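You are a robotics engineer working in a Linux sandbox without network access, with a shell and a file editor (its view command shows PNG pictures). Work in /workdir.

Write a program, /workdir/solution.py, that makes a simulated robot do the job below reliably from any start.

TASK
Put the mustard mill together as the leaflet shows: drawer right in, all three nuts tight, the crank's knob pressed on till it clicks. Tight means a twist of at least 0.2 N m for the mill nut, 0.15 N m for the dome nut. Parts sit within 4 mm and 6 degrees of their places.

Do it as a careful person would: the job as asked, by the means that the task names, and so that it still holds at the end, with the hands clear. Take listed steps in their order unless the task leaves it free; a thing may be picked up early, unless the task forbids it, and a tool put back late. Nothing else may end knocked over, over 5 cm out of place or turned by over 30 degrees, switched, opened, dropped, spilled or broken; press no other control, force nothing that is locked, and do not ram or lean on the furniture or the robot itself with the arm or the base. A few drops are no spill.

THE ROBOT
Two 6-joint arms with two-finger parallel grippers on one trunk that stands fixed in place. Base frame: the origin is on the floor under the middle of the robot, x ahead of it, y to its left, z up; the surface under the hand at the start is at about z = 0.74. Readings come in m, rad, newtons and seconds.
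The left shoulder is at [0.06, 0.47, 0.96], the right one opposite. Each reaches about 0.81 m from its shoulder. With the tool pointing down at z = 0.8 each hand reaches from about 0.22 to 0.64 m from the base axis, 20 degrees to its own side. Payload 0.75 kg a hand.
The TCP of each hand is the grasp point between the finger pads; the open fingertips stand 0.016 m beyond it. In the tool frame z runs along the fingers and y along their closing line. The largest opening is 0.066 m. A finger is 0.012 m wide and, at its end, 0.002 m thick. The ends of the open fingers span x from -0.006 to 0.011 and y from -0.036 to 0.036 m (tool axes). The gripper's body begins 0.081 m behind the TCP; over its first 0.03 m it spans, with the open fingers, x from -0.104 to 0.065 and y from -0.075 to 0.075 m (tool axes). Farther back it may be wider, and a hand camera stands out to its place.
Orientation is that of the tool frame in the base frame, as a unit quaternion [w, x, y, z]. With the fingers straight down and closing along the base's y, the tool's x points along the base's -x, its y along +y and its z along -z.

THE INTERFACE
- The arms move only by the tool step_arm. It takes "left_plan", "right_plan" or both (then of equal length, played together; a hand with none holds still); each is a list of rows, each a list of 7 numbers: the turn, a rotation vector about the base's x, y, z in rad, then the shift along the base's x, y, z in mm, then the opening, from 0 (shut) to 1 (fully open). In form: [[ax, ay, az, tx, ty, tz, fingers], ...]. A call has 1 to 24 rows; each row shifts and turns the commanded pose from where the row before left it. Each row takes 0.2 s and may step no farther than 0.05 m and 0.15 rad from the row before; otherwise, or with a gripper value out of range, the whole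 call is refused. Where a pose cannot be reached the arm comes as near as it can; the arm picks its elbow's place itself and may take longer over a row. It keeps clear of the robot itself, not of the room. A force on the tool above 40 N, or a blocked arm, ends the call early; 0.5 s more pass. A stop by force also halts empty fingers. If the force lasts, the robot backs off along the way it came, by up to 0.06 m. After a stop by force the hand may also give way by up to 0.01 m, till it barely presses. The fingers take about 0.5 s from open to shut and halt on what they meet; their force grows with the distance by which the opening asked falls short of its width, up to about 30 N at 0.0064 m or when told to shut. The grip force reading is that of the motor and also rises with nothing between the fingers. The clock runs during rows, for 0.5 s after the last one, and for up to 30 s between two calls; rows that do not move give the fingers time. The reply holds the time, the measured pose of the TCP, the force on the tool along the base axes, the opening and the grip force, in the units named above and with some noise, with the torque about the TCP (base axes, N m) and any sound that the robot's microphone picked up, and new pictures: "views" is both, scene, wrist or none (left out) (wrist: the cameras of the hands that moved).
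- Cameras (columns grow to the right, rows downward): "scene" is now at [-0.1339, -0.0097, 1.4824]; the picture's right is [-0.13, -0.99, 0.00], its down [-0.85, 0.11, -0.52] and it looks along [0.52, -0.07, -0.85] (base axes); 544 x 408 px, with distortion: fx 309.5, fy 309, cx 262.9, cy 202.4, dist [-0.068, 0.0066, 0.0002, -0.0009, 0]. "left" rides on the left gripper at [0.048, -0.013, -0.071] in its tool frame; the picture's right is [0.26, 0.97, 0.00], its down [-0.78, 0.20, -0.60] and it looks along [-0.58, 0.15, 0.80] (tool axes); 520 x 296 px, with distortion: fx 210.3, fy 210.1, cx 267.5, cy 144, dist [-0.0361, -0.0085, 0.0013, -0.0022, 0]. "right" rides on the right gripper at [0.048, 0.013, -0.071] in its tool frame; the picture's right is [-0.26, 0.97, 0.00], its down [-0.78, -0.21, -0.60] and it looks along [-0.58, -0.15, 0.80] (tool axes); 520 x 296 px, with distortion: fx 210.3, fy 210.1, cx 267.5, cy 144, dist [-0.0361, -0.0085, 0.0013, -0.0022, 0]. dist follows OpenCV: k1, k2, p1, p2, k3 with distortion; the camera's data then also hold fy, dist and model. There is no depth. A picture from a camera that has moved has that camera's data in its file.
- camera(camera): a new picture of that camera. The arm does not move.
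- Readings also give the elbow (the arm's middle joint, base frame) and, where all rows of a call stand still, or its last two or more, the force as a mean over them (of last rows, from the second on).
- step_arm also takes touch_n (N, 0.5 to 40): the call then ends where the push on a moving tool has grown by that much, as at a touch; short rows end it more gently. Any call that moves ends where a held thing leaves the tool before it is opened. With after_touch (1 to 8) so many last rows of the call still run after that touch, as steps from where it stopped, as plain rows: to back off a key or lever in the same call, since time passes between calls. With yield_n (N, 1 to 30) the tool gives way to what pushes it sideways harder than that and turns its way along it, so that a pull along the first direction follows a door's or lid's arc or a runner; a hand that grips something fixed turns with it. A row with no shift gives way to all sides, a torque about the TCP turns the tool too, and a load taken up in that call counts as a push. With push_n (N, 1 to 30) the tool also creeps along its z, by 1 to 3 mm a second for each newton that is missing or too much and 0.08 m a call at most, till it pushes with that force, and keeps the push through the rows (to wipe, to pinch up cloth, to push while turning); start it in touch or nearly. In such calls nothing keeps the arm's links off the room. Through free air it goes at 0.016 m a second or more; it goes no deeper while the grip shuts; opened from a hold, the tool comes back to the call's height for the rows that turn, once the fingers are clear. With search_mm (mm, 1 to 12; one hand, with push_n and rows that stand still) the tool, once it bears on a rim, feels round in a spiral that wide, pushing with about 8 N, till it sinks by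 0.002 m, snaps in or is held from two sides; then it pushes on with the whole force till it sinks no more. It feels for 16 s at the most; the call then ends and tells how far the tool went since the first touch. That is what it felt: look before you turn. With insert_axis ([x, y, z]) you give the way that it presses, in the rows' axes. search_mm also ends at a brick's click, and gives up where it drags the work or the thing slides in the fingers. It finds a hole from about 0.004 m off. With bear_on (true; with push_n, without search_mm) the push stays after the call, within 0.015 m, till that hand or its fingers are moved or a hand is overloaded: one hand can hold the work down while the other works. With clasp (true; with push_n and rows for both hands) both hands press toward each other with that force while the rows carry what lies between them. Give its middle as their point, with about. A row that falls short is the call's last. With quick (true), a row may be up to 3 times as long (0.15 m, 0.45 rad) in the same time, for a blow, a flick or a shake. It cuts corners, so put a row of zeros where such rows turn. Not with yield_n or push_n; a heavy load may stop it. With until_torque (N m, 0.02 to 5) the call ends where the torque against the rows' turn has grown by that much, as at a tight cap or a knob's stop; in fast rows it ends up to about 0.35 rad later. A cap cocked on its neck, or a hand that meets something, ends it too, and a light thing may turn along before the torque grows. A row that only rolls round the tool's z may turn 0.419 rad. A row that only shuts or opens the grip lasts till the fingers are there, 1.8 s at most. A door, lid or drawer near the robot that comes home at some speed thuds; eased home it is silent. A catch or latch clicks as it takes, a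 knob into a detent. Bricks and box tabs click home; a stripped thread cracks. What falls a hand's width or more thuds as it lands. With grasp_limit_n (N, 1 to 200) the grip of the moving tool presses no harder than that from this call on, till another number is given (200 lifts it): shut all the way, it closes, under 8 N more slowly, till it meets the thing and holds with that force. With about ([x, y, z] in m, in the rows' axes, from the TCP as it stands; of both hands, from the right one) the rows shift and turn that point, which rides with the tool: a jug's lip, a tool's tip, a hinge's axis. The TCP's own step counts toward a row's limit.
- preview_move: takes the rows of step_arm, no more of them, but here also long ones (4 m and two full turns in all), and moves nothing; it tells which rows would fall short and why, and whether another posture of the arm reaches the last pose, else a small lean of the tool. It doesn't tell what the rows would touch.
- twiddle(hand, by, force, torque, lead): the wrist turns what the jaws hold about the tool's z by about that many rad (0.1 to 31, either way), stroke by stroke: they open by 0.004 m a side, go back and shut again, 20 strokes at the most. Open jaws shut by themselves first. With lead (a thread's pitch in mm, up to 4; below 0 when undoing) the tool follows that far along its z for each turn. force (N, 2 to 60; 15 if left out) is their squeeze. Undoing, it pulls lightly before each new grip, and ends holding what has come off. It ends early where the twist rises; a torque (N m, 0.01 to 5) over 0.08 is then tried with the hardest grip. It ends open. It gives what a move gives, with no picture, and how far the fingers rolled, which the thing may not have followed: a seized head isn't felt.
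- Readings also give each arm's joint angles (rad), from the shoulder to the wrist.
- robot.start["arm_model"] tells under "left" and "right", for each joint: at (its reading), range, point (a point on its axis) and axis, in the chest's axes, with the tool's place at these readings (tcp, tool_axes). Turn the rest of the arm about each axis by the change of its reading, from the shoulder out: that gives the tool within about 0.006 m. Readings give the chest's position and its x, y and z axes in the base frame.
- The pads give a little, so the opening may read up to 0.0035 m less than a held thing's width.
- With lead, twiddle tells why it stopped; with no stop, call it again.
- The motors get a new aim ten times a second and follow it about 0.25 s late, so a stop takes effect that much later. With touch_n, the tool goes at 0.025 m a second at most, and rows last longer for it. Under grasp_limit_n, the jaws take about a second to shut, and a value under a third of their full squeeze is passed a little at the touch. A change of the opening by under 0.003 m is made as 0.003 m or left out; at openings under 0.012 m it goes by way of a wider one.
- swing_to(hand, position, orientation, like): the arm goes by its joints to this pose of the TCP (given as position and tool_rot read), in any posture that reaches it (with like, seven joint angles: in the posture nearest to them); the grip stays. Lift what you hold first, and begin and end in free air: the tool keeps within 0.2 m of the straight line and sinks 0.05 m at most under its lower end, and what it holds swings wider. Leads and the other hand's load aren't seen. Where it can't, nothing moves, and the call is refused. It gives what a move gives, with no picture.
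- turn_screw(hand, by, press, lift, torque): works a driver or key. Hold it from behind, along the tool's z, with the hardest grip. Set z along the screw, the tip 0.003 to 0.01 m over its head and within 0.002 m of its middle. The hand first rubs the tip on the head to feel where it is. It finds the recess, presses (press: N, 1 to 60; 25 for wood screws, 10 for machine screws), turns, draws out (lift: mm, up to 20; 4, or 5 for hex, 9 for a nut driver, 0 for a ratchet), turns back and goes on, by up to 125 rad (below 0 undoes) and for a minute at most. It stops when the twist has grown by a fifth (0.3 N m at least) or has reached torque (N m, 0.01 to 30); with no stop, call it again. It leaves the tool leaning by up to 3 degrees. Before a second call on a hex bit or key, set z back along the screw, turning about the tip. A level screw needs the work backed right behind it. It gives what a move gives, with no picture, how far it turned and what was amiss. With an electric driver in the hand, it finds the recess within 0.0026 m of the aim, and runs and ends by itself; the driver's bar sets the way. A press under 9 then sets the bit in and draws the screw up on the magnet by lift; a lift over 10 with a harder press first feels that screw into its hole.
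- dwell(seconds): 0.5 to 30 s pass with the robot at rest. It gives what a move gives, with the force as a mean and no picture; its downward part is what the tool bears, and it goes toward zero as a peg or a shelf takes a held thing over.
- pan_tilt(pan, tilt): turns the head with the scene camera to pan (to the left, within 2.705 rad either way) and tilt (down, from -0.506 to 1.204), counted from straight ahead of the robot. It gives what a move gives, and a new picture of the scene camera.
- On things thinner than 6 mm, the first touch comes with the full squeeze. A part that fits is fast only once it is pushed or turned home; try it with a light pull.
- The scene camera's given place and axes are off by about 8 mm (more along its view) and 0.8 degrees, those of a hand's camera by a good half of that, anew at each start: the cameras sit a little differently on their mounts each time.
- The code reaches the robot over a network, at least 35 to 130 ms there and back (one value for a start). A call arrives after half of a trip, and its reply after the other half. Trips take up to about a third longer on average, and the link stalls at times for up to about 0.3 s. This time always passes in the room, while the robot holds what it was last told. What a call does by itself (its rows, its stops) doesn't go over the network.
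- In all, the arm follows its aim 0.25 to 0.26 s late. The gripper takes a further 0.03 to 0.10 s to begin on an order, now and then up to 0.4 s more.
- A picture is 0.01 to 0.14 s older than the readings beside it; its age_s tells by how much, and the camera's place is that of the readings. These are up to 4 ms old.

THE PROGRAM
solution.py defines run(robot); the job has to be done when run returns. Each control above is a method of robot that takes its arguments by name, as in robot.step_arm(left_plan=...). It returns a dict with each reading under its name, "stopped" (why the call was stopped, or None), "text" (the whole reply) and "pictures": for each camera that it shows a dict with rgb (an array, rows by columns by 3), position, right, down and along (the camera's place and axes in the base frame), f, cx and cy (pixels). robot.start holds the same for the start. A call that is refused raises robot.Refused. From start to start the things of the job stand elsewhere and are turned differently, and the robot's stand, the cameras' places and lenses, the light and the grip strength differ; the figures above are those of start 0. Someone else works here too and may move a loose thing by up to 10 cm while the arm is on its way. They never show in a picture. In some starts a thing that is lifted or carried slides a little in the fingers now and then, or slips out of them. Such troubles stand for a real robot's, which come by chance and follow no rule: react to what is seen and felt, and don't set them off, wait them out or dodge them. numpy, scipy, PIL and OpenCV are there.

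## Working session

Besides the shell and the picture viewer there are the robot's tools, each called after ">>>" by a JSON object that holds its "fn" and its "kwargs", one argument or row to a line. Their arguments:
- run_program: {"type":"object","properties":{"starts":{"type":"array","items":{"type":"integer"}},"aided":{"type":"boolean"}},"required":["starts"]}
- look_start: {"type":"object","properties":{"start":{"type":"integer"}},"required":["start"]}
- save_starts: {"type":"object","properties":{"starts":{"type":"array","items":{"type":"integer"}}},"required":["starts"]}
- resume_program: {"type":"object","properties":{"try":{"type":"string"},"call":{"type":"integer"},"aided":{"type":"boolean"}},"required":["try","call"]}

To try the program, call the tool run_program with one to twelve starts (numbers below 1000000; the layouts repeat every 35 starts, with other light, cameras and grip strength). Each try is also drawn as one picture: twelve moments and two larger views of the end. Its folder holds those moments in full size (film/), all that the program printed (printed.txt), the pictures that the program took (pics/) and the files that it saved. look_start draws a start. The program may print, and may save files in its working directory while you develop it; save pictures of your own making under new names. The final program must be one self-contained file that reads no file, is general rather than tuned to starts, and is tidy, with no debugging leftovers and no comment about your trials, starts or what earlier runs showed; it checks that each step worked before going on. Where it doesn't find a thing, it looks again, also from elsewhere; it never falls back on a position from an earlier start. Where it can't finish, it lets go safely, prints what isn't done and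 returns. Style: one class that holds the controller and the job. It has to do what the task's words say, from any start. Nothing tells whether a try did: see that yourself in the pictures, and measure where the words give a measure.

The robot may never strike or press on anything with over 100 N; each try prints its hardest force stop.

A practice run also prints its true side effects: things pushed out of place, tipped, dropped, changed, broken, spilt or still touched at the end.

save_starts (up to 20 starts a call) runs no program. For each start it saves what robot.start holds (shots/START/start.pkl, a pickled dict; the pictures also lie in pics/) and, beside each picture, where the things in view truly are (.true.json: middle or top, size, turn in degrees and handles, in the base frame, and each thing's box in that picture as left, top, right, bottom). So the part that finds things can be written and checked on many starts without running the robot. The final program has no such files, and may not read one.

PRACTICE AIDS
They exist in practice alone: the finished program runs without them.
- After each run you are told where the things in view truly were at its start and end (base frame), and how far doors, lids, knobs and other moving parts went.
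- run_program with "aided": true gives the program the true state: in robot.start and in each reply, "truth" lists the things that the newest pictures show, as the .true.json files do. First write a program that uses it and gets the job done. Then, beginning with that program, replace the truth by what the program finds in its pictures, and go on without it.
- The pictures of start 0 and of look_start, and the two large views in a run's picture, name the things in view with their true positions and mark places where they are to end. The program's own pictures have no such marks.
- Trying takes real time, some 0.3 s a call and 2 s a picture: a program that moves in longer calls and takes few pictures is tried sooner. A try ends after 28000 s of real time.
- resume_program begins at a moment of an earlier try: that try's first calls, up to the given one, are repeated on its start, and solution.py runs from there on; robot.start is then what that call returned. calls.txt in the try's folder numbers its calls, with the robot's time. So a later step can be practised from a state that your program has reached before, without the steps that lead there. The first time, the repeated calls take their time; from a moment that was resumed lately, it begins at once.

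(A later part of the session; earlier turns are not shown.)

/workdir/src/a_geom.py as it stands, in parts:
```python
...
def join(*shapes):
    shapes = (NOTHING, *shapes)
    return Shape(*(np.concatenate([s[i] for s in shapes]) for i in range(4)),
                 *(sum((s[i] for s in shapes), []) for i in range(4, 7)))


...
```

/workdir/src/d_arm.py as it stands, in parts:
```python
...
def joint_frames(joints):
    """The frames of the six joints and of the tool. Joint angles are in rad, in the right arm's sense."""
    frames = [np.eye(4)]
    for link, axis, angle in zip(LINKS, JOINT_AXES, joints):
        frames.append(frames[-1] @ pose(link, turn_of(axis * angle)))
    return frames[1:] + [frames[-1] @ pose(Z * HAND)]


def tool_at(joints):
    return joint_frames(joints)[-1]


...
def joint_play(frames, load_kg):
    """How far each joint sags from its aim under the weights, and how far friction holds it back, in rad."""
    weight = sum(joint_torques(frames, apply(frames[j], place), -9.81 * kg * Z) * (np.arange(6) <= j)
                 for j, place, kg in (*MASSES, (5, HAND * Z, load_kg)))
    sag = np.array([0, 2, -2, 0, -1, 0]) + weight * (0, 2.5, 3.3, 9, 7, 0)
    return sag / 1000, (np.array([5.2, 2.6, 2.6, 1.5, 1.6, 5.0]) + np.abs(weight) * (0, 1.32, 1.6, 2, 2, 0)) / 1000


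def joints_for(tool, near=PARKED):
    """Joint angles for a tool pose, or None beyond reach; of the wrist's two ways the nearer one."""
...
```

```bash
cd /workdir && cat src/d_parts.py && cat src/e_belief.py
```

```text
# ---------------------------------------------------------------- the mill and its parts

# The mill's frame lies on the board under the mill's axis, with x away from the drawer's side and z up.
# A part's frame lies in the middle of its foot; the drawer's on its panel's back, with x into the mill.
BOARD, SEARCHED, TABLE_TOP = (-225, 85, -380, 380), (-260, 261, -420, 421), -8.0
SOLE, FRONT, RECESS, TOP, STUD_Y, STUD_TOP = 10.7, -50.3, 59.3, 66.7, 54.3, 146.5
CONE_Z, BRIDGE_Z, NUT_Z, CRANK_Z, DOME_Z = 51.2, 125.1, 135.0, 153.2, 163.2
SHAFT_TOP, CRANK_ARM, PIN_TOP, KNOB_TOP, LEAD_IN, PITCH = 174.2, 78.5, 26.3, 34.0, 4.0, 1.25


def mill_body():
    label = moved(outline(rectangle(52.5, 64.1, -35.3, 35.3), 0), pose((FRONT - 0.3, 0, 0), turn(Y, -90)))
    parts = [box(-117.6, 61.8, -77.3, 77.3, 2.6, SOLE, IRON, spacing=4), box(-117.6, 61.8, -77.3, 77.3, 0, 3, IRON, 0), label,
             box(FRONT, 52.5, -69.8, 69.8, 50.1, TOP, WALNUT, spacing=3, bores=[(0, 0, 28.8)]),
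             box(-35, 35, -35, 35, 50.1, RECESS, WALNUT, 0), circle(28.8, TOP), circle(28.8, RECESS, weight=0.5)]
    for side in (1, -1):
        wall = np.array([(-50, 67.5), (-50, 31.9), (-45, 29.7), (50.1, 29.7), (50.1, 67.5)]) * (1, side)
        stud = [(4, TOP, 0.5), (4, STUD_TOP - 1.1, 0), (2.9, STUD_TOP, 0.7), (0, STUD_TOP, 0)]
        parts += [prism(wall, SOLE, 50.1, WALNUT, 0.5, spacing=3), lathe(stud, STEEL, at=(0, side * STUD_Y))]
    return join(*parts)


def board():
    """The work board on the table, with the rests and pegs that the parts come on."""
    rests = [box(x0, x1, y - 4, y + 4, 0, 7, WHITE, 0.01, spacing=4)
             for x0, x1, y in ((-70, -30, 260), (-70, -30, 320), (-160, -122, 262), (-160, -122, 311))]
    pegs = [lathe([(r, 0, 0), (r, h, 0), (0, h, 0)], WHITE, at, 0.01)
            for r, h, at in ((21, 8, (-60, -150)), (4, 16, (30, -235)), (4, 16, (30, -295)))]
    return join(*rests, *pegs)


def drawer():
    w, length, h = 27.5, 85, 32
    walls = [box(*span, BEECH, 0) for span in ((0, length, -w, 3.5 - w, 0, h), (0, length, w - 3.5, w, 0, h), (0, 4.4, -w, w, 0, h),
                                               (length - 3.5, length, -w, w, 0, h), (0, length, -w, w, 0, 4))]
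    rims = [outline(rectangle(0, length, -w, w), z) for z in (0, h)] + [outline(rectangle(4.4, length - 3.5, 3.5 - w, w - 3.5), h)]
    knob = lathe([(4.5, 0, 0.5), (4.5, 9, 0), (8.1, 10, 1), (8.1, 20.5, 0), (6.1, 22.5, 1), (0, 22.5, 0)], BRASS)
    return join(*walls, *rims, *(line((length, y, 0), (length, y, h)) for y in (-w, w)),
                box(-8.3, 0, -35, 35, 0, 35.6, BEECH), moved(knob, pose((-8.3, 0, 19), turn(Y, -90))))


def cone():
    burr = [(0, 0, 0), (3, 0, 0), (3, 6, 0), (17.5, 6, 1), (18, 6.7, 0), (9.7, 31, 1), (0, 31, 0)]
    shaft = [(7, 31, 1), (7, 102, 1), (5.5, 102, 0), (5.5, 110, 0), (4.1, 112, 0.5), (2.6, 112, 0), (2.6, 122, 0), (1.6, 123, 1), (0, 123, 0)]
    return join(lathe(burr, GREY), lathe(shaft, STEEL))


def bridge():
    holes = [(0, 0, 8.4), (0, STUD_Y, 5), (0, -STUD_Y, 5)]
    return join(box(-12.8, 12.8, -68.2, 68.2, 0, 9.9, IRON, bores=holes), *(circle(r, z, (x, y)) for x, y, r in holes for z in (0, 9.9)))


def crank():
    end = (CRANK_ARM, 0)
    hole = outline([6.1 * level(a)[:2] for a in range(30, 360, 60)], 10, spacing=1.5)
    return join(lathe([(5.3, 0, 0), (13.1, 0, 1), (13.1, 10, 1), (5.3, 10, 0), (5.3, 0, 0)], RED), hole,
                lathe([(0, 0, 0), (10.8, 0, 1), (10.8, 10, 1), (0, 10, 0)], RED, end),
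                lathe([(3.9, 10, 0.5), (3.9, PIN_TOP - 1, 0), (2.9, PIN_TOP, 1), (0, PIN_TOP, 0)], STEEL, end),
                box(11, CRANK_ARM - 7, -6.7, 6.7, 0, 10, RED, 0),
                *(line((13, y, z), (CRANK_ARM - 9, y, z)) for y in (-6.7, 6.7) for z in (0, 10)))


# tool: the tool's pose in the part's frame; width: the part's between the pads; cost: how poor a hold it is
Hold = namedtuple('Hold', 'tool width cost')
# twins: the motions that take the part into itself; rests: how it may lie on a flat top, turned any way
Kind = namedtuple('Kind', 'kg shape skin middle holds twins rests')
SPINS = [pose(rotation=turn(Z, a)) for a in range(0, 360, 15)]
SAME = [np.eye(4)]


def holds(point, width, leans, azimuths=(0,), rolls=(0,), tilt=np.eye(3), cost=0.0):
    return [Hold(pose(point, tilt @ aimed(azimuth, lean, roll)) @ pose(-PAD), width, cost + roll / 600 + abs(lean - 25) / 200)
            for lean in leans for azimuth in azimuths for roll in rolls]


def kind(kg, shape, part_holds, twins, tilts=(0,)):
    points = skin(shape)
    middle = (points.min(0) + points.max(0)) / 2
    rests = [pose(rotation=turn(Y, tilt)) @ pose(-middle) for tilt in tilts]
    return Kind(kg, shape, points, middle, part_holds, twins, [pose(-apply(rest, points)[:, 2].min() * Z) @ rest for rest in rests])


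UPRIGHT_LEANS, LYING_LEANS = (0, 15, 25, 35, 45), (50, 60, 70, 80, 90)
KINDS = {
    'drawer': kind(0.06, drawer(), holds((-24.5, 0, 19), 16.2, (0, 20, 30, 40)) + holds((25, 0, 24), 55, (0,), (0, 180), cost=3), SAME),
    'ring': kind(0.18, lathe([(19.5, 0, 1), (26.4, 0, 1), (27.2, 1, 0), (27.2, 23.2, 1), (25.8, 25.5, 0.5), (23, 25.5, 1), (19.5, 4, 1),
                        (19.5, 0, 0)], GREY), holds((0, 0, 20), 54.4, (0, 25, 35, 40, 45, 50)), SPINS),
    'cone': kind(0.2, cone(), holds((0, 0, 70), 14, UPRIGHT_LEANS) + holds((0, 0, 88), 14, UPRIGHT_LEANS, cost=0.5)
                 + holds((0, 0, 62), 14, LYING_LEANS, rolls=(0, 180), cost=3), SPINS, (0, 96.6)),
    'hopper': kind(0.12, lathe([(27.8, 0, 0), (30.5, 0, 1), (30.5, 23.5, 0), (41.5, 49, 0), (40.9, 50.3, 0), (39.3, 50.3, 0.5),
                          (23, 19, 0.3), (23, 18, 0), (27.8, 18, 0), (27.8, 0, 0)], BRASS),
                   holds((-36.4, 0, 41), 3, (0, 15, 30), (90, -90), tilt=turn(Y, -25.5)), SPINS),
    'pillar': kind(0.04, lathe([(4.4, 0, 1), (8.8, 0, 1), (8.8, 57.6, 1), (4.4, 57.6, 1), (4.4, 0, 0)], BLACK),
                   holds((0, 0, 50), 18, UPRIGHT_LEANS) + holds((-3.5, 0, 48), 18, LYING_LEANS, rolls=(0, 180), cost=1),
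                   SPINS + [s @ pose(Z * 57.6, turn(X, 180)) for s in SPINS], (0, 90, 45)),
    'bridge': kind(0.2, bridge(), holds((0, 0, 11), 26, (0, 20, 30, 40, 45, 50), (90,)) + holds((0, -14, 11), 26, (40, 50), (90,), cost=3),
                   [np.eye(4), pose(rotation=turn(Z, 180))]),
    'mill nut': kind(0.04, lathe([(4, 0, 0.5), (9, 0, 0.5), (9, 3.8, 0), (12.6, 3.8, 0), (13.2, 4.5, 0), (13.2, 13.3, 0), (12.6, 14, 1),
                            (4, 14, 1), (4, 0, 0)], BRASS), holds((0, 0, 12.5), 26, UPRIGHT_LEANS), SPINS),
    'crank': kind(0.1, crank(), [hold for x in (26, 40, 54) for hold in holds(
        (x, 0, 11.3), 13.4, (*UPRIGHT_LEANS, 52), (0, 180), cost=(x - 26) / 14)], SAME),
    'dome nut': kind(0.06, lathe([(4, 0, 0), (13, 0, 1), (13, 12.8, 0), (11.6, 16, 0), (9.1, 17.9, 0), (0, 19, 0)], STEEL),
                     holds((0, 0, 12.5), 26, UPRIGHT_LEANS), SPINS),
    'knob': kind(0.02, lathe([(0, 16, 0), (4, 16, 0), (5, 0, 1), (11.4, 0, 1), (12.6, 1.9, 0), (12.6, 29.3, 0), (11.4, 31.8, 0),
                        (8.5, 33.7, 0), (0, 34, 0)], WALNUT),
                 holds((0, 0, 21), 25.4, UPRIGHT_LEANS) + holds((0, 0, 19), 25.4, LYING_LEANS, rolls=(0, 180)), SPINS, (0, 90)),
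}

# A part goes to one of its seats against the way. From the distance clear on it is free of the mill; at the gates it can catch,
# and is then turned by up to the twist either way. The seats are on the thing named last.
Step = namedtuple('Step', 'seats way clear gates twist on', defaults=(Z, 0, (), 0, 'mill'))


def over_studs(z):
    return [pose((0, side * STUD_Y, z)) for side in (1, -1)]


STEPS = {
    'drawer': Step([pose((FRONT, 0, SOLE + 1.5))], -X, 85, (85,)),
    'ring': Step([pose(RECESS * Z)], Z, TOP - RECESS, (TOP - RECESS,)),
    'cone': Step([pose(CONE_Z * Z)], Z, 34, (6,)),
    'hopper': Step([pose(TOP * Z)], Z, SHAFT_TOP - TOP, (17.5,)),
    'pillar': Step(over_studs(TOP + 0.4), Z, STUD_TOP - TOP, (STUD_TOP - TOP,)),
    'bridge': Step([pose(BRIDGE_Z * Z)], Z, SHAFT_TOP - BRIDGE_Z, (CRANK_Z - BRIDGE_Z, STUD_TOP - BRIDGE_Z), 1),
    'mill nut': Step(over_studs(STUD_TOP - LEAD_IN), Z, LEAD_IN, (LEAD_IN,)),
    'crank': Step([pose(CRANK_Z * Z, turn(Z, a)) for a in range(110, 151, 10)], Z, SHAFT_TOP - CRANK_Z, (9,), 32),
    'dome nut': Step([pose((SHAFT_TOP - LEAD_IN) * Z)], Z, LEAD_IN, (LEAD_IN,)),
    'knob': Step([pose((CRANK_ARM, 0, 10))], Z, PIN_TOP - 10, (PIN_TOP - 10,), on='crank'),
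}
# The parts, the most striking first, and for each nut the height and the twist in N m at which it is tight.
PARTS = ('drawer', 'hopper', 'crank', 'bridge', 'ring', 'knob', 'mill nut 1', 'mill nut 2', 'cone', 'pillar 1', 'pillar 2', 'dome nut')
THREADS = {'mill nut': (NUT_Z, 0.2), 'dome nut': (DOME_Z + 1, 0.22)}
CRANK_SHOWN, CRANK_HELD = 270, 116  # its azimuth in the leaflet, and while the left hand keeps it from turning with its nut
TRUNK = join(box(-400, 184, -700, 700, 0, 836, IRON, 0), line((184, -700, 836), (184, 700, 836), spacing=10),  # in the base frame
             *(box(x - 64, x + 64, y - 64, y + 64, 836, 1060, IRON, spacing=16) for x, y, _ in SHOULDERS.values()))
CONE_STAND = pose((-60, -150, 2))
MILL, FIXTURES = mill_body(), board()
BOARD_TOP = np.array([(*corner, 0.0) for corner in rectangle(*BOARD)])
SHEET = np.array([(-87, -210, TABLE_TOP), (-87, 210, TABLE_TOP), (47, 210, 257), (47, -210, 257)])  # the leaflet's, on its stand
LEAFLET = join(block([*SHEET - 5 * X, *SHEET[:2] + 190 * X], STEEL), *(line(SHEET[i - 1], SHEET[i], spacing=8) for i in range(4)))
GROUND = join(box(*BOARD, -20, 0, WHITE, 0), box(-280, 400, -700, 700, -400, TABLE_TOP, TABLE, 0))
MILL_SKIN, FIXTURES_SKIN = skin(MILL), skin(FIXTURES)


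# ---------------------------------------------------------------- the controller and the job

SLACK = doubt_of(np.eye(4), 0.25, 0.7)
GRIPPED, SLIPPED = doubt_of(pose(PAD), (0.6, 0.8, 0.8), (0.7, 0.25, 0.7)), doubt_of(pose(PAD), (1.5, 7, 2), (4, 0.5, 4))
SHOVED, BOARD_RIM = doubt_of(np.eye(4), (0.01, 0.01, 3), (7, 7, 0.01)), outline(rectangle(*BOARD), 0, spacing=8)
CRANK_PLAY, CRANK_SWING = doubt_of(pose(5 * Z), (1, 3, 4), 0.05), doubt_of(np.eye(4), (0.2, 0.3, 4), 0.05)
CRANK_DROOP = turned_about(7 * X, turn(Y, 9))
TURNING = ('mill nut', 'crank', 'dome nut', 'knob')
STANDOFF, HOVER, OPEN_TO_TAKE, OPEN_TO_LEAVE = 50, 16, 18, 8
# The hold of this number lies on the part as taken at the pick, and as listed on the twin that goes to the seat.
Carry = namedtuple('Carry', 'cost name hand number taken seat step')


def sort_of(name):
    return name.rstrip(' 12')


def kind_of(name):
    return KINDS[sort_of(name)]


def cheapest(carries):
    return min(filter(None, carries), key=lambda carry: carry.cost, default=None)


def raised(m, by):
    return pose(by * Z) @ m


def backed(tool, by):
    return tool @ pose(-by * Z)


class MillAssembler:
    """Keeps one belief about arms, cameras and parts in the mill's frame, and does the job by it."""

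    def __init__(self, robot):
        self.robot, self.readings = robot, dict(robot.start)
        self.parents, self.poses, self.slots, self.doubt = {}, {}, {}, np.zeros((0, 0))
        self.parts, self.fitted, self.done, self.arms, self.leaflet = set(), [], [], {}, NOTHING
        self.view, self.unsure, self.tried, self.sounds, self.chance = None, None, Counter(), [], np.random.default_rng(0)
        self.believe('mill', None, np.eye(4), 0)
        self.believe('board', None, np.eye(4), 0.02 * SHOVED)
        self.believe('base', 'board', np.eye(4), 0)
        for hand in HANDS:
            joints = self.read_joints(hand)
            self.arms[hand] = SimpleNamespace(joints=joints, offsets=np.zeros(6), aim=tool_at(joints), opening=WIDEST,
                                              sides=np.zeros(6), trim=np.zeros(6), load=None, grip=None, way_back=None)
            mount = inverse(pose(SHOULDERS[hand]) @ tool_at(joints)) @ picture_of(robot.start['pictures'][hand]).given
            self.believe(hand + ' shoulder', 'base', pose(SHOULDERS[hand]), doubt_of(np.eye(4), 0.3, 3))
            self.believe(hand + ' joints', hand + ' shoulder', tool_at(joints), np.diag(np.radians([1, 0.7, 0.9, 2.5, 1.5, 2.5]) ** 2))
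            self.believe(hand, hand + ' joints', np.eye(4), SLACK)
            self.believe(hand + ' camera', hand, mount, doubt_of(np.eye(4), (0.3, 0.5, 0.5), (3, 3, 7)))

    # ------------------------------------------------------------ the belief: a tree of poses with one covariance

    def believe(self, name, parent, m, doubt):
        """Sets a pose in its parent's frame anew, with a doubt that is unrelated to the others."""
        if name not in self.slots:
            self.slots[name] = slice(len(self.doubt), len(self.doubt) + 6)
            self.doubt = np.pad(self.doubt, (0, 6))
        slot = self.slots[name]
        self.doubt[slot] = self.doubt[:, slot] = 0
        self.doubt[slot, slot] = doubt
        self.parents[name], self.poses[name] = parent, m

    def loosen(self, name, doubt):
        self.doubt[self.slots[name], self.slots[name]] += doubt

    def where(self, name):
        return np.eye(4) if name is None else self.where(self.parents[name]) @ self.poses[name]

    def slopes(self, name):
        """How a pose in the mill's frame moves with each entry of the belief."""
        if name is None:
            return np.zeros((6, len(self.doubt)))
        slopes = self.slopes(self.parents[name])
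        if name.endswith(' joints'):
            arm = self.arms[name.split()[0]]
            own = adjoint(self.where(self.parents[name])) @ joint_motions(joint_frames(arm.joints + arm.offsets))
        else:
            own = adjoint(self.where(name))
        slopes[:, self.slots[name]] += own
        return slopes

    def correct(self, change):
        for name, slot in self.slots.items():
            if name.endswith(' joints'):
                arm = self.arms[name.split()[0]]
                arm.offsets += change[slot]
                self.poses[name] = tool_at(arm.joints + arm.offsets)
            else:
                self.poses[name] = self.poses[name] @ pose_of(change[slot])

    def read_joints(self, hand):
        w, x, y, z = self.readings[hand + '_tool_rot']
        tool = pose(np.array(self.readings[hand + '_position']) * 1000 - SHOULDERS[hand], Rotation.from_quat([x, y, z, w]).as_matrix())
        angles = np.delete(self.readings[hand + '_joint angles'], 2) * SENSE[hand]
        joints = joints_for(tool, angles)
        return angles if joints is None else joints

    def width(self, hand):
        return self.readings[hand + '_gripper_width'] * 1000

    def call(self, control, **arguments):
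        """Calls a control and takes in its readings. What no calibration explains fades as a hand moves on."""
        reply = getattr(self.robot, control)(**arguments)
        self.readings.update(reply)
        self.sounds.append(str(reply.get('heard')))
        for hand, arm in self.arms.items():
            arm.joints = self.read_joints(hand)
            tool, slot = tool_at(arm.joints + arm.offsets), self.slots[hand]
            kept = np.exp(-np.dot(apart(tool, self.poses[hand + ' joints']), (1, 3)) / 200)
            self.poses[hand + ' joints'], self.poses[hand] = tool, pose_of(kept * motion_of(self.poses[hand]))
            self.doubt[slot] *= kept
            self.doubt[:, slot] *= kept
            self.loosen(hand, (1 - kept ** 2) * SLACK)
        return reply

    # ------------------------------------------------------------ looking

    def snap(self, camera):
        return picture_of(self.call('camera', camera=camera)['pictures'][camera])

    def members(self, name, but):
        """The parts that are looked for as one with a thing: with the mill, those that sit still on it."""
        return [part for part in self.fitted if name == 'mill' and sort_of(part) not in TURNING and part not in but]

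    def shape_of(self, name, but=()):
        if name == 'mill':
            return join(MILL, *(moved(kind_of(part).shape, self.where(part)) for part in self.members(name, but)))
        return BOARD_RIM if name == 'board' else fingers(self.width(name), BLACK) if name in HANDS else kind_of(name).shape

    def furniture(self, but=()):
        """The solids of the table, of all that is on it, and of the robot's trunk."""
        shapes = [moved(bare(kind_of(name).shape), self.where(name)) for name in sorted(self.parts - set(but))]
        shapes += [moved(bare(join(moved(GROUND, pose(-3 * Z)), FIXTURES, self.leaflet)), self.where('board'))]
        return join(*shapes, moved(bare(TRUNK), self.where('base')), *[bare(MILL)] * ('mill' not in but))

    def hands_in_view(self, camera, but=()):
        shapes = {hand: fingers(self.width(hand), grow=0.7) if hand == camera else gripper(round(self.width(hand))) for hand in HANDS}
        return join(*(moved(bare(shape), self.where(hand)) for hand, shape in shapes.items() if hand not in but))

    def scenery(self, camera, but):
        """The solids that may hide or back a thing, in the camera's frame."""
        return [moved(join(self.furniture(but), self.hands_in_view(camera, but)), inverse(self.where(camera + ' camera')))]

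    def measure(self, camera, picture, name, but=()):
        """Fits a thing's shape to the picture; gives the fit and the change that it asks of the belief."""
        to_camera = inverse(self.where(camera + ' camera'))
        expected = to_camera @ self.where(name)
        slopes = adjoint(to_camera) @ (self.slopes(name) - self.slopes(camera + ' camera'))
        middle = kind_of(name).middle if name in self.parts else TOP * Z * (name == 'mill')
        doubt = slopes @ self.doubt @ slopes.T + doubt_of(expected @ pose(middle), 0.12, 0.2)
        found = fit(picture, self.shape_of(name, but), expected, doubt, self.scenery(camera, [name, *self.members(name, but)]))
        gain = np.linalg.solve(doubt, slopes @ self.doubt).T
        return found, gain @ motion_of(found.view @ inverse(expected)), gain @ (doubt - found.doubt) @ gain.T

    def observe(self, camera, picture, name, but=()):
        """Corrects the belief by where the picture shows the thing; tells whether it does show it.

        Where a held part or the mill is found better by taking it to have slipped, it has.
        """
        best = self.measure(camera, picture, name, but)
        held = self.parents[name] in HANDS
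        if held or name == 'mill' and best[0].match < 0.65 and best[0].count >= 40:
            carry, kept = adjoint(inverse(self.poses[name])), self.doubt.copy()
            self.loosen(*((name, carry @ SLIPPED @ carry.T) if held else ('board', SHOVED)))
            slipped = self.measure(camera, picture, name, but)
            if slipped[0].match > max(best[0].match + 0.1, 0.45 if held else 0.6):
                best = slipped
            else:
                self.doubt = kept
        found, change, learned = best
        if found.match < 0.45 or found.count < 12:
            return False
        self.correct(change)
        self.doubt -= (learned + learned.T) / 2
        return True

    def look(self, hand, *names):
        """Takes a picture and measures what the hand holds, the mill and the things named; gives those that were seen."""
        picture = self.snap(hand)
        if 'crank' in names and 'crank' in self.fitted:
            self.loosen('crank', CRANK_SWING if 'dome nut' in self.done else CRANK_PLAY)
        seen = {name for name in (self.arms[hand].load or hand, 'mill', 'board', *names) if self.observe(hand, picture, name, names)}
        over = inverse(self.where('board'))
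        self.view = View(picture, over @ self.where(hand + ' camera'), moved(self.hands_in_view(hand), over))
        return seen
```

```bash
cd /workdir && cat src/i_find.py && cat src/j_job.py && cat src/c0_hand.py
```

```text
    # ------------------------------------------------------------ finding the mill and the parts

    def find_mill(self):
        """Finds the board and the leaflet with the head's camera, then the mill on the board with each hand's."""
        for hand in HANDS:
            self.take_command(hand)
            self.travel(hand)
        for pan, tilt in ((-0.1, 0.85), (-0.4, 0.95), (0.3, 0.95), (0.0, 0.65)):
            picture = picture_of(self.call('pan_tilt', pan=pan, tilt=tilt)['pictures']['scene'])
            board_, contrast = white_sheet(picture, inverse(picture.given), BOARD_TOP,
                                           lattice(range(300, 720, 7), range(-380, 380, 7), [748]), range(-15, 16, 3))
            if contrast > 0.25:
                break
        else:
            raise RuntimeError('the work board is not to be seen')
        self.believe('base', 'board', inverse(board_), adjoint(board_) @ doubt_of(np.eye(4), (0.3, 0.3, 2), (12, 12, 4)) @ adjoint(board_).T)
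        self.believe('scene camera', 'base', picture.given, doubt_of(np.eye(4), 0.6, (5, 5, 8)))
        for name in ('board', 'mill'):
            self.observe('scene', picture, name)
        view = inverse(self.where('scene camera'))
        self.leaflet = moved(LEAFLET, white_sheet(picture, view, SHEET, lattice(range(170, 320, 5), range(-200, 200, 5), [0]), range(-20, 21, 2))[0])
        for hand in HANDS:
            sightings = (seen for seen in self.survey([hand], MILL_SKIN[::40] * (1.2, 1.2, 1), 6, 0) if 'mill' in seen)
            if len(list(itertools.islice(sightings, 2))) < 2:
                raise RuntimeError(f"the {hand} hand's camera does not find the mill")

    def survey(self, hands, spots, most, enough):
        """Takes pictures from above, each from where it shows most of the spots not well seen so far; yields what each showed."""
        solids, options = self.obstacles()[0], []
        places = lattice(range(-280, 121, 80), range(-400, 401, 80), [190]) + self.chance.uniform(-20, 20, 3) * (1, 1, 0)
        for hand, place, azimuth, lean in itertools.product(hands, places, range(0, 360, 30), (0, 25)):
            tool = pose(place, aimed(azimuth, lean))
            camera, cost = tool @ self.poses[hand + ' camera'], strain(self.joints_to(hand, tool))
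            if cost < 2.5:
                rays = spots - camera[:3, 3]
                ahead = rays @ camera[:3, :3]
                shown = (np.abs(ahead[:, :2]) < ahead[:, 2:] * (1.15, 0.62)).all(1)
                shown &= cast(moved(fingers(WIDEST, grow=3), tool), camera[:3, 3], rays)[0] > 1
                options.append((hand, tool, shown * np.minimum(300 / np.linalg.norm(rays, axis=1), 1) ** 3 * (1 - cost / 10)))
        wanted = np.where(ground_under(spots)[:, 2] < 0, 0.5, 1)
        while options and most:
            hand, tool, worth = options.pop(np.argmax([worth @ wanted for _, _, worth in options]))
            if worth @ wanted < enough:
                return
            if self.burden(hand, [(backed(tool, -25), WIDEST)], self.obstacles()) == np.inf:
                continue
            if min(self.clearance(hand, self.joints_to(hand, tool), gripper(WIDEST), self.obstacles(hand=OTHER[hand]))) < 60:
                self.travel(OTHER[hand])
            self.arms[hand].opening = WIDEST
            self.travel(hand, tool)
            seen = self.look(hand)
            eye = self.where(hand + ' camera')[:3, 3]
            rays = spots - eye
            wanted = wanted * (1 - 0.7 * worth * ((1 - cast(solids, eye, rays)[0]) * np.linalg.norm(rays, axis=1) < 25))
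            options = [option for option in options if apart(option[1], tool)[0] > 90]
            most -= 1
            yield seen

    def lie_of(self, name):
        """A part's pose over the board."""
        return inverse(self.where('board')) @ self.where(name)

    def best_find(self, name, guesses, studies, sway=None):
        furniture, sort = moved(self.furniture([name]), inverse(self.where('board'))), sort_of(name)
        finds = [refined(sort, m, sway or (10 if sort == 'crank' or 0.1 < abs(m[2, 2]) < 0.9 else 0.5), studies, furniture) for m in guesses]
        self.note_finds(name, finds)
        return max(finds, key=lambda find: find.score, default=Find(0, None, None))

    def search(self, names, region, lasts):
        """Surveys a region and takes each part to be where it fits best, the plain cases first; gives the scores."""
        spots = lattice(np.arange(*region[:2], 35) + 10, np.arange(*region[2:], 35) + 10, [10])
        views = [self.view for _ in self.survey(HANDS, spots, 16, 4)]
        studies, scores = [study_of(view, moved(self.furniture(), inverse(self.where('board')))) for view in views], {}
        for least, name in itertools.product((0.9, 0.5), names):
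            if name not in scores and studies:
                guesses = [lasts[name]] if name in lasts else []
                find = self.best_find(name, guesses + list(itertools.islice(proposals(sort_of(name), studies, region), 7)), studies)
                if find.score > least:
                    scores[name] = find.score
                    self.parts.add(name)
                    self.believe(name, 'board', find.pose, find.doubt + doubt_of(pose(kind_of(name).middle), 1, 1))
                    for study in studies:
                        take_in(study, moved(bare(kind_of(name).shape), find.pose))
        return scores

    def inspect(self, name):
        """Looks closely at a part from two sides and settles how it lies; tells whether it is there."""
        middle, m, views = kind_of(name).middle, self.lie_of(name), []
        target, across = apply(self.where(name), middle), m[:3, 1]
        for _ in range(2):
            for hand in sorted(HANDS, key=lambda hand: np.linalg.norm(self.where(hand + ' shoulder')[:3, 3] - target)):
                self.travel(OTHER[hand])
                if self.post(hand, target, across, 25, 50):
                    self.look(hand)
                    views.append(self.view)
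                    across = (target - self.where(hand + ' camera')[:3, 3]) * (1, 1, 0)
                    break
        if not views:
            return True
        studies = [study_of(view, moved(self.furniture([name]), inverse(self.where('board')))) for view in views]
        flat = m @ turned_about(middle, turn_between(Z, m[2, :3])) if m[2, 2] > 0.8 else m
        guesses = [m, flat] + [flat @ turned_about(middle, turn(axis, 15)) for axis in (X, -X, Y, -Y)]
        finds = [self.best_find(name, guesses, studies, 6)]
        if name == 'knob' and m[2, 2] < 0.8:
            finds.append(self.best_find(name, [finds[0].pose @ turned_about(middle, turn(Y, 180))], studies, 6))
            self.note('HOLE', [(f.score, hole_shown(f.pose, views)) for f in finds])
            finds.sort(key=lambda find: -find.score - 3 * hole_shown(find.pose, views))
        find = self.best_find(name, [finds[0].pose], studies, 3)
        if find.score > 0.7:
            self.believe(name, 'board', find.pose, find.doubt + doubt_of(pose(middle), 1, 1))
        return find.score > 0.7

    def find_parts(self):
        """Searches for the parts that are missing: round where they were last, then all over the table and from other places."""
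        lasts = {name: self.lie_of(name) for name in PARTS if name in self.poses}
        for attempt in range(5):
            missing, region = [name for name in PARTS if name not in self.parts], SEARCHED
            if not missing:
                return
            if attempt < 2 and all(name in self.poses for name in missing):
                places = np.array([apply(lasts.get(name, self.lie_of(name)), kind_of(name).middle)[:2] for name in missing])
                region = np.stack([places.min(0) - 125, places.max(0) + 125], 1).ravel()
            for name, score in self.search(missing, region, lasts).items():
                plain = score > 1 and name not in ('crank', 'bridge') and abs(self.poses[name][2, 2]) > 0.99
                if not plain and not self.inspect(name):
                    self.parts.remove(name)
        if len(self.parts) < len(PARTS):
            raise RuntimeError(f"the {' and the '.join(sorted(set(PARTS) - self.parts))} cannot be found")

    # ------------------------------------------------------------ the job

    def seated(self, name):
        """Whether a part is on its seat; a nut, anywhere on its thread; the crank droops till its nut is on."""
        along, across = self.shortfall(name)
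        deepest = -12 if sort_of(name) in THREADS else -4
        highest, tilt = (6.5, 22) if name == 'crank' else (3.5, 16 if sort_of(name) in TURNING else 6)
        return deepest < along < highest and across < 4 and angle_between(self.where(name)[:3, 2], Z) < tilt

    def secure(self, name):
        """Takes a seated part to be one with the mill, and screws or presses it home if it needs that."""
        if name not in self.fitted:
            step, m = self.step_for(name), self.where(name)
            seat = min(step.seats, key=lambda seat: np.linalg.norm(self.offset(name, seat)))[:3, 3]
            place = (*seat[:2], m[2, 3]) if sort_of(name) in TURNING else m[:3, 3] * (1, 1, 0) + seat * Z
            m = pose(place, m[:3, :3] if name == 'crank' else turn_between(m[:3, 2], Z) @ m[:3, :3])
            self.believe(name, step.on, inverse(self.where(step.on)) @ m, doubt_of(np.eye(4), 0.3, (0.5, 0.5, 0.5)))
            self.fitted.append(name)
        if sort_of(name) == 'mill nut':
            self.tighten(name, HANDS)
        elif name == 'dome nut':
            self.lead_crank(CRANK_HELD, ['left'])
            self.tighten(name, ['right'])
            self.believe('crank', 'mill', pose(CRANK_Z * Z, turn(Z, self.crank_heading())), doubt_of(np.eye(4), 0.5, 0.3))
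            self.draw_back('left', 40)
        elif name == 'knob' and not self.clicked():
            self.press_knob()
        self.done.append(name)

    def put_on(self, sort):
        """Carries parts till all of this sort are home."""
        for _ in range(10):
            names = [name for name in PARTS if sort_of(name) == sort and name not in self.done]
            if not names:
                return
            self.find_parts()
            seated = [name for name in names if name in self.fitted or self.seated(name)]
            if seated:
                self.secure(seated[0])
                continue
            carry = cheapest(self.plan(name) for name in names)
            if not carry:
                self.unsure = names[0]
                raise RuntimeError(f'no hand can bring the {sort} to its place')
            self.sounds.clear()
            self.move(carry)
        raise RuntimeError(f'the {sort} does not stay in its place')

    def recover(self):
        """Gets both hands out of what they were at. A part still held goes back; the one in question is to be found anew."""
        for hand in sorted(HANDS, key=lambda hand: bool(self.arms[hand].load)):
            arm = self.arms[hand]
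            if arm.load and self.width(hand) > max(arm.grip - 4, arm.grip / 2):
                self.lift(hand)
                self.take_command(hand)
                self.place(hand, arm.way_back.seats[0], arm.way_back)
                self.let_go(hand, 'board')
            elif arm.load:
                name, arm.load = arm.load, None
                m = self.lie_of(name)
                self.believe(name, 'board', raised(m, -apply(m, kind_of(name).skin)[:, 2].min()), np.eye(6))
                self.draw_back(hand, arm.grip + OPEN_TO_LEAVE)
            elif min(self.clearance(hand, arm.joints, gripper(round(self.width(hand))), self.obstacles())) < 20:
                self.draw_back(hand, max(self.width(hand) + OPEN_TO_LEAVE, arm.opening))
            self.take_command(hand)
            self.travel(hand)
            self.take_command(hand)
        self.parts.discard(self.unsure)
        self.fitted, self.unsure = [name for name in self.fitted if name in self.parts], None

    def persist(self, action, *arguments):
        """Tries a step of the job again after each trouble."""
        for attempt in range(7):
            try:
                if attempt:
                    self.recover()
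                return action(*arguments)
            except (RuntimeError, self.robot.Refused) as trouble:
                print(f'Trouble: {trouble}.')
                self.note('TROUBLE', trouble)
        raise RuntimeError('the trouble lasts')

    def assemble(self):
        try:
            self.persist(self.find_mill)
            for sort in STEPS:
                if sort == 'knob':
                    self.persist(self.point_crank)
                self.persist(self.put_on, sort)
            self.persist(self.point_crank)
            print('The mustard mill is put together.')
        except RuntimeError as trouble:
            undone = [name for name in PARTS if name not in self.done] or ['turning the crank as the leaflet shows it']
            print(f"Stopped, as {trouble}. Not done: {', '.join(undone)}.")
        with contextlib.suppress(RuntimeError):
            self.persist(self.recover)

    def note(self, *a, **k):
        pass

    def note_finds(self, *a, **k):
        pass


def run(robot):
    MillAssembler(robot).assemble()


# ---------------------------------------------------------------- the gripper, in the tool's frame

PAD, WIDEST = np.array([4.5, 0.0, 8.0]), 66.0
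FINGER_BEND = ((9.5, 14.2, 0.1, 1.5), (-0.3, 14.2, 0.1, 1.5), (20.1, -38.7, 5.3, 24.9), (-30.4, -68.7, 8.5, 24.9),
               (20.0, -80.0, 9.5, 24.9))
KNUCKLE = ((19, -39, 5.3, 25.5), (27.2, -46, 5.3, 25.5), (29.5, -52, 5.3, 25.5), (28, -57, 5.3, 25.5), (20, -64, 5.3, 25.5))


def finger_corners(outline_, width, side, grow=0.0):
    """The outline's points are (x, z, inner y, outer y), with y counted from the pad."""
    return np.array([(x + grow * np.sign(x - PAD[0]), side * (width / 2 + y), z + grow * (z > 0))
                     for x, z, inner, outer in outline_ for y in (inner - grow, outer + grow)])


def fingers(width, colour=FINGER, grow=0.0):
    """Both fingers at this opening, with the edges that the hand's camera sees."""
    parts = []
    for side in (1, -1):
        wedge = finger_corners(FINGER_BEND, width, side, grow)
        parts += [block(wedge, colour), block(finger_corners(KNUCKLE, width, side), FINGER),
                  line(wedge[0], wedge[2], spacing=1.1), line(wedge[1], wedge[5]), line(wedge[2], wedge[6], spacing=3)]
    return join(*parts)


def solid(corners):
    """A convex obstacle, with its corners as points."""
    corners = np.asarray(corners, float)
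    return join(block(corners, FINGER), edges(corners, 0 * corners, 0))


def cuboid(*spans):
    return solid(list(itertools.product(*spans)))


@functools.cache
def gripper(width):
    """All of the hand that could touch something, with a margin round its body."""
    tips = [finger_corners(FINGER_BEND, width, side) for side in (1, -1)]
    return join(*(solid(tip + np.outer(tip[:, 2] > 0, 1.5 * Z)) for tip in tips),
                *(solid(finger_corners(KNUCKLE, width, side)) for side in (1, -1)),
                cuboid((-30, 30), (-80, 80), (-115, -77)), cuboid((25, 68), (-38, 38), (-110, -58)),
                cuboid((-109, -25), (-32, 32), (-125, -77)), cuboid((-42, 42), (-42, 42), (-235, -110)))


@functools.cache
def hand_skin(width):
    """Points all over the hand."""
    body = gripper(width)
    grid = np.stack(np.meshgrid(*(np.arange(a, b, 7.0) for a, b in zip(body.points.min(0), body.points.max(0)))), -1).reshape(-1, 3)
    depth = np.min([(planes[:, :3] @ grid.T + planes[:, 3:]).max(0) for planes, _, _ in body.blocks], 0)
    return np.concatenate([body.points, grid[np.abs(depth) < 3.5]])
```

```bash
cd /workdir && cat src/a_geom.py | sed -n 1,110p; ls runs | tail -20; cat t_ck.py | head -40
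```

```text
"""Puts the mustard mill together.

Lengths are in mm, angles in degrees unless a name says otherwise, poses are 4x4 matrices.
The hand cameras are located by fitting edge models of the mill and its parts to their pictures,
so that each part is steered onto its seat by what the camera sees, not by the joint readings.
"""
import contextlib
import functools
import itertools
from collections import Counter, namedtuple
from types import SimpleNamespace

import cv2
import numpy as np
from scipy import ndimage
from scipy.optimize import least_squares
from scipy.spatial import ConvexHull, cKDTree
from scipy.spatial.transform import Rotation

# ---------------------------------------------------------------- poses

X, Y, Z = np.eye(3)


def unit(v):
    v = np.asarray(v, float)
    return v / np.maximum(np.linalg.norm(v, axis=-1, keepdims=True), 1e-12)


def turn(axis, degrees):
    return cv2.Rodrigues(unit(axis) * np.radians(degrees))[0]


def turn_of(vector):
    return cv2.Rodrigues(np.array(vector, float))[0]


def vector_of(rotation):
    """Rotation vector in rad."""
    return Rotation.from_matrix(rotation).as_rotvec()


def turn_between(a, b):
    """The shortest rotation that takes direction a to direction b."""
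    a, b = unit(a), unit(b)
    cross = np.cross(a, b)
    if np.linalg.norm(cross) < 1e-9:
        return np.eye(3) if a @ b > 0 else turn(np.cross(a, X if abs(a[0]) < 0.9 else Y), 180)
    return turn_of(unit(cross) * np.arctan2(np.linalg.norm(cross), a @ b))


def angle_between(a, b):
    return np.degrees(np.arccos(np.clip(unit(a) @ unit(b), -1, 1)))


def pose(place=(0, 0, 0), rotation=None):
    m = np.eye(4)
    m[:3, 3] = place
    if rotation is not None:
        m[:3, :3] = rotation
    return m


def inverse(m):
    return pose(-m[:3, :3].T @ m[:3, 3], m[:3, :3].T)


def apply(m, points):
    return np.asarray(points, float) @ m[:3, :3].T + m[:3, 3]


def turned_about(point, rotation):
    return pose(np.asarray(point) - rotation @ point, rotation)


def screw(vector):
    k = np.cross(np.eye(3), vector)
    return np.eye(3) + k / 2 + k @ k / 6 + k @ k @ k / 24


def pose_of(motion):
    """The pose that a small motion (three turns in rad, three shifts) leads to."""
    return pose(screw(motion[:3]) @ motion[3:], turn_of(motion[:3]))


def motion_of(m):
    vector = vector_of(m[:3, :3])
    return np.concatenate([vector, np.linalg.solve(screw(vector), m[:3, 3])])


def adjoint(frame):
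    """Carries small motions out of a frame."""
    carry = np.zeros((6, 6))
    carry[:3, :3] = carry[3:, 3:] = frame[:3, :3]
    carry[3:, :3] = np.cross(frame[:3, 3], frame[:3, :3].T).T
    return carry


def doubt_of(frame, turns, shifts):
    """Covariance of a small motion, from spreads about and along the axes of a frame."""
    root = adjoint(frame) * np.concatenate([np.radians(turns) * np.ones(3), shifts * np.ones(3)])
    return root @ root.T


def apart(a, b):
    """The distance and the angle between two poses."""
    return np.linalg.norm(a[:3, 3] - b[:3, 3]), np.degrees(np.linalg.norm(vector_of(a[:3, :3] @ b[:3, :3].T)))


def between(a, b, share):
039_start50
039_start55
039_start65
040_start55
041_start38
041_start39
041_start40
041_start44
041_start45
041_start46
041_start47
041_start48
041_start49
041_start50
041_start55
041_start65
042_start44
042_start45
042_start47
042_start48
import sys; _a=sys.argv; sys.argv=['t_dry.py']; exec(open('/workdir/t_dry.py').read()); sys.argv=_a
def load(path):
    r=R(); r.start={}; s=Dev.restore(r,path); s.ev=[]; return s
```

```bash
cd /workdir && cat > t_drv.py <<'EOF'
import pickle, sys, glob, numpy as np
exec(open('src/a_geom.py').read()); exec(open('src/c0_hand.py').read().split('PAD,')[0]); exec(open('src/d_arm.py').read())
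np.set_printoptions(precision=1, suppress=True, linewidth=220)
def load(path):
    out = []
    with open(path, 'rb') as f:
        while True:
            try: out.append(pickle.load(f))
            except EOFError: return out
if __name__ == '__main__':
    D = load(sys.argv[1]); a, b = int(sys.argv[2]), int(sys.argv[3])
    for d in D[a:b]:
        qa = joints_for(d['aim'], d['q']); qa0 = joints_for(d['aim0'], d['q0'])
        sag, band = joint_play(joint_frames(d['q']), 0)
        f = lambda v: ' '.join(f'{x*1000:6.1f}' for x in v[:5])
        miss = tool_at(d['q'])[:3, 3] - tool_at(d['wanted'])[:3, 3]
        print(d['call'], d['hand'][0], f'{d["rows"]:2d}', 'want', f(d['wanted'] - d['q0']), '| daim', f(qa - qa0), '| dq', f(d['q'] - d['q0']), '| aim-q+sag', f(qa - d['q'] + sag), '| band', f(band) if d['rows'] > 6 else '', miss)
EOF
python3 t_drv.py runs/042_start47/drives.pkl 0 200 | cut -c1-260 | tail -95
```

```text
Traceback (most recent call last):
  File "/workdir/t_drv.py", line 2, in <module>
    exec(open('src/a_geom.py').read()); exec(open('src/c0_hand.py').read().split('PAD,')[0]); exec(open('src/d_arm.py').read())
                                                                                              ~~~~^^^^^^^^^^^^^^^^^^^^^^^^^^^^^
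  File "<string>", line 14, in <module>
NameError: name 'cuboid' is not defined
```

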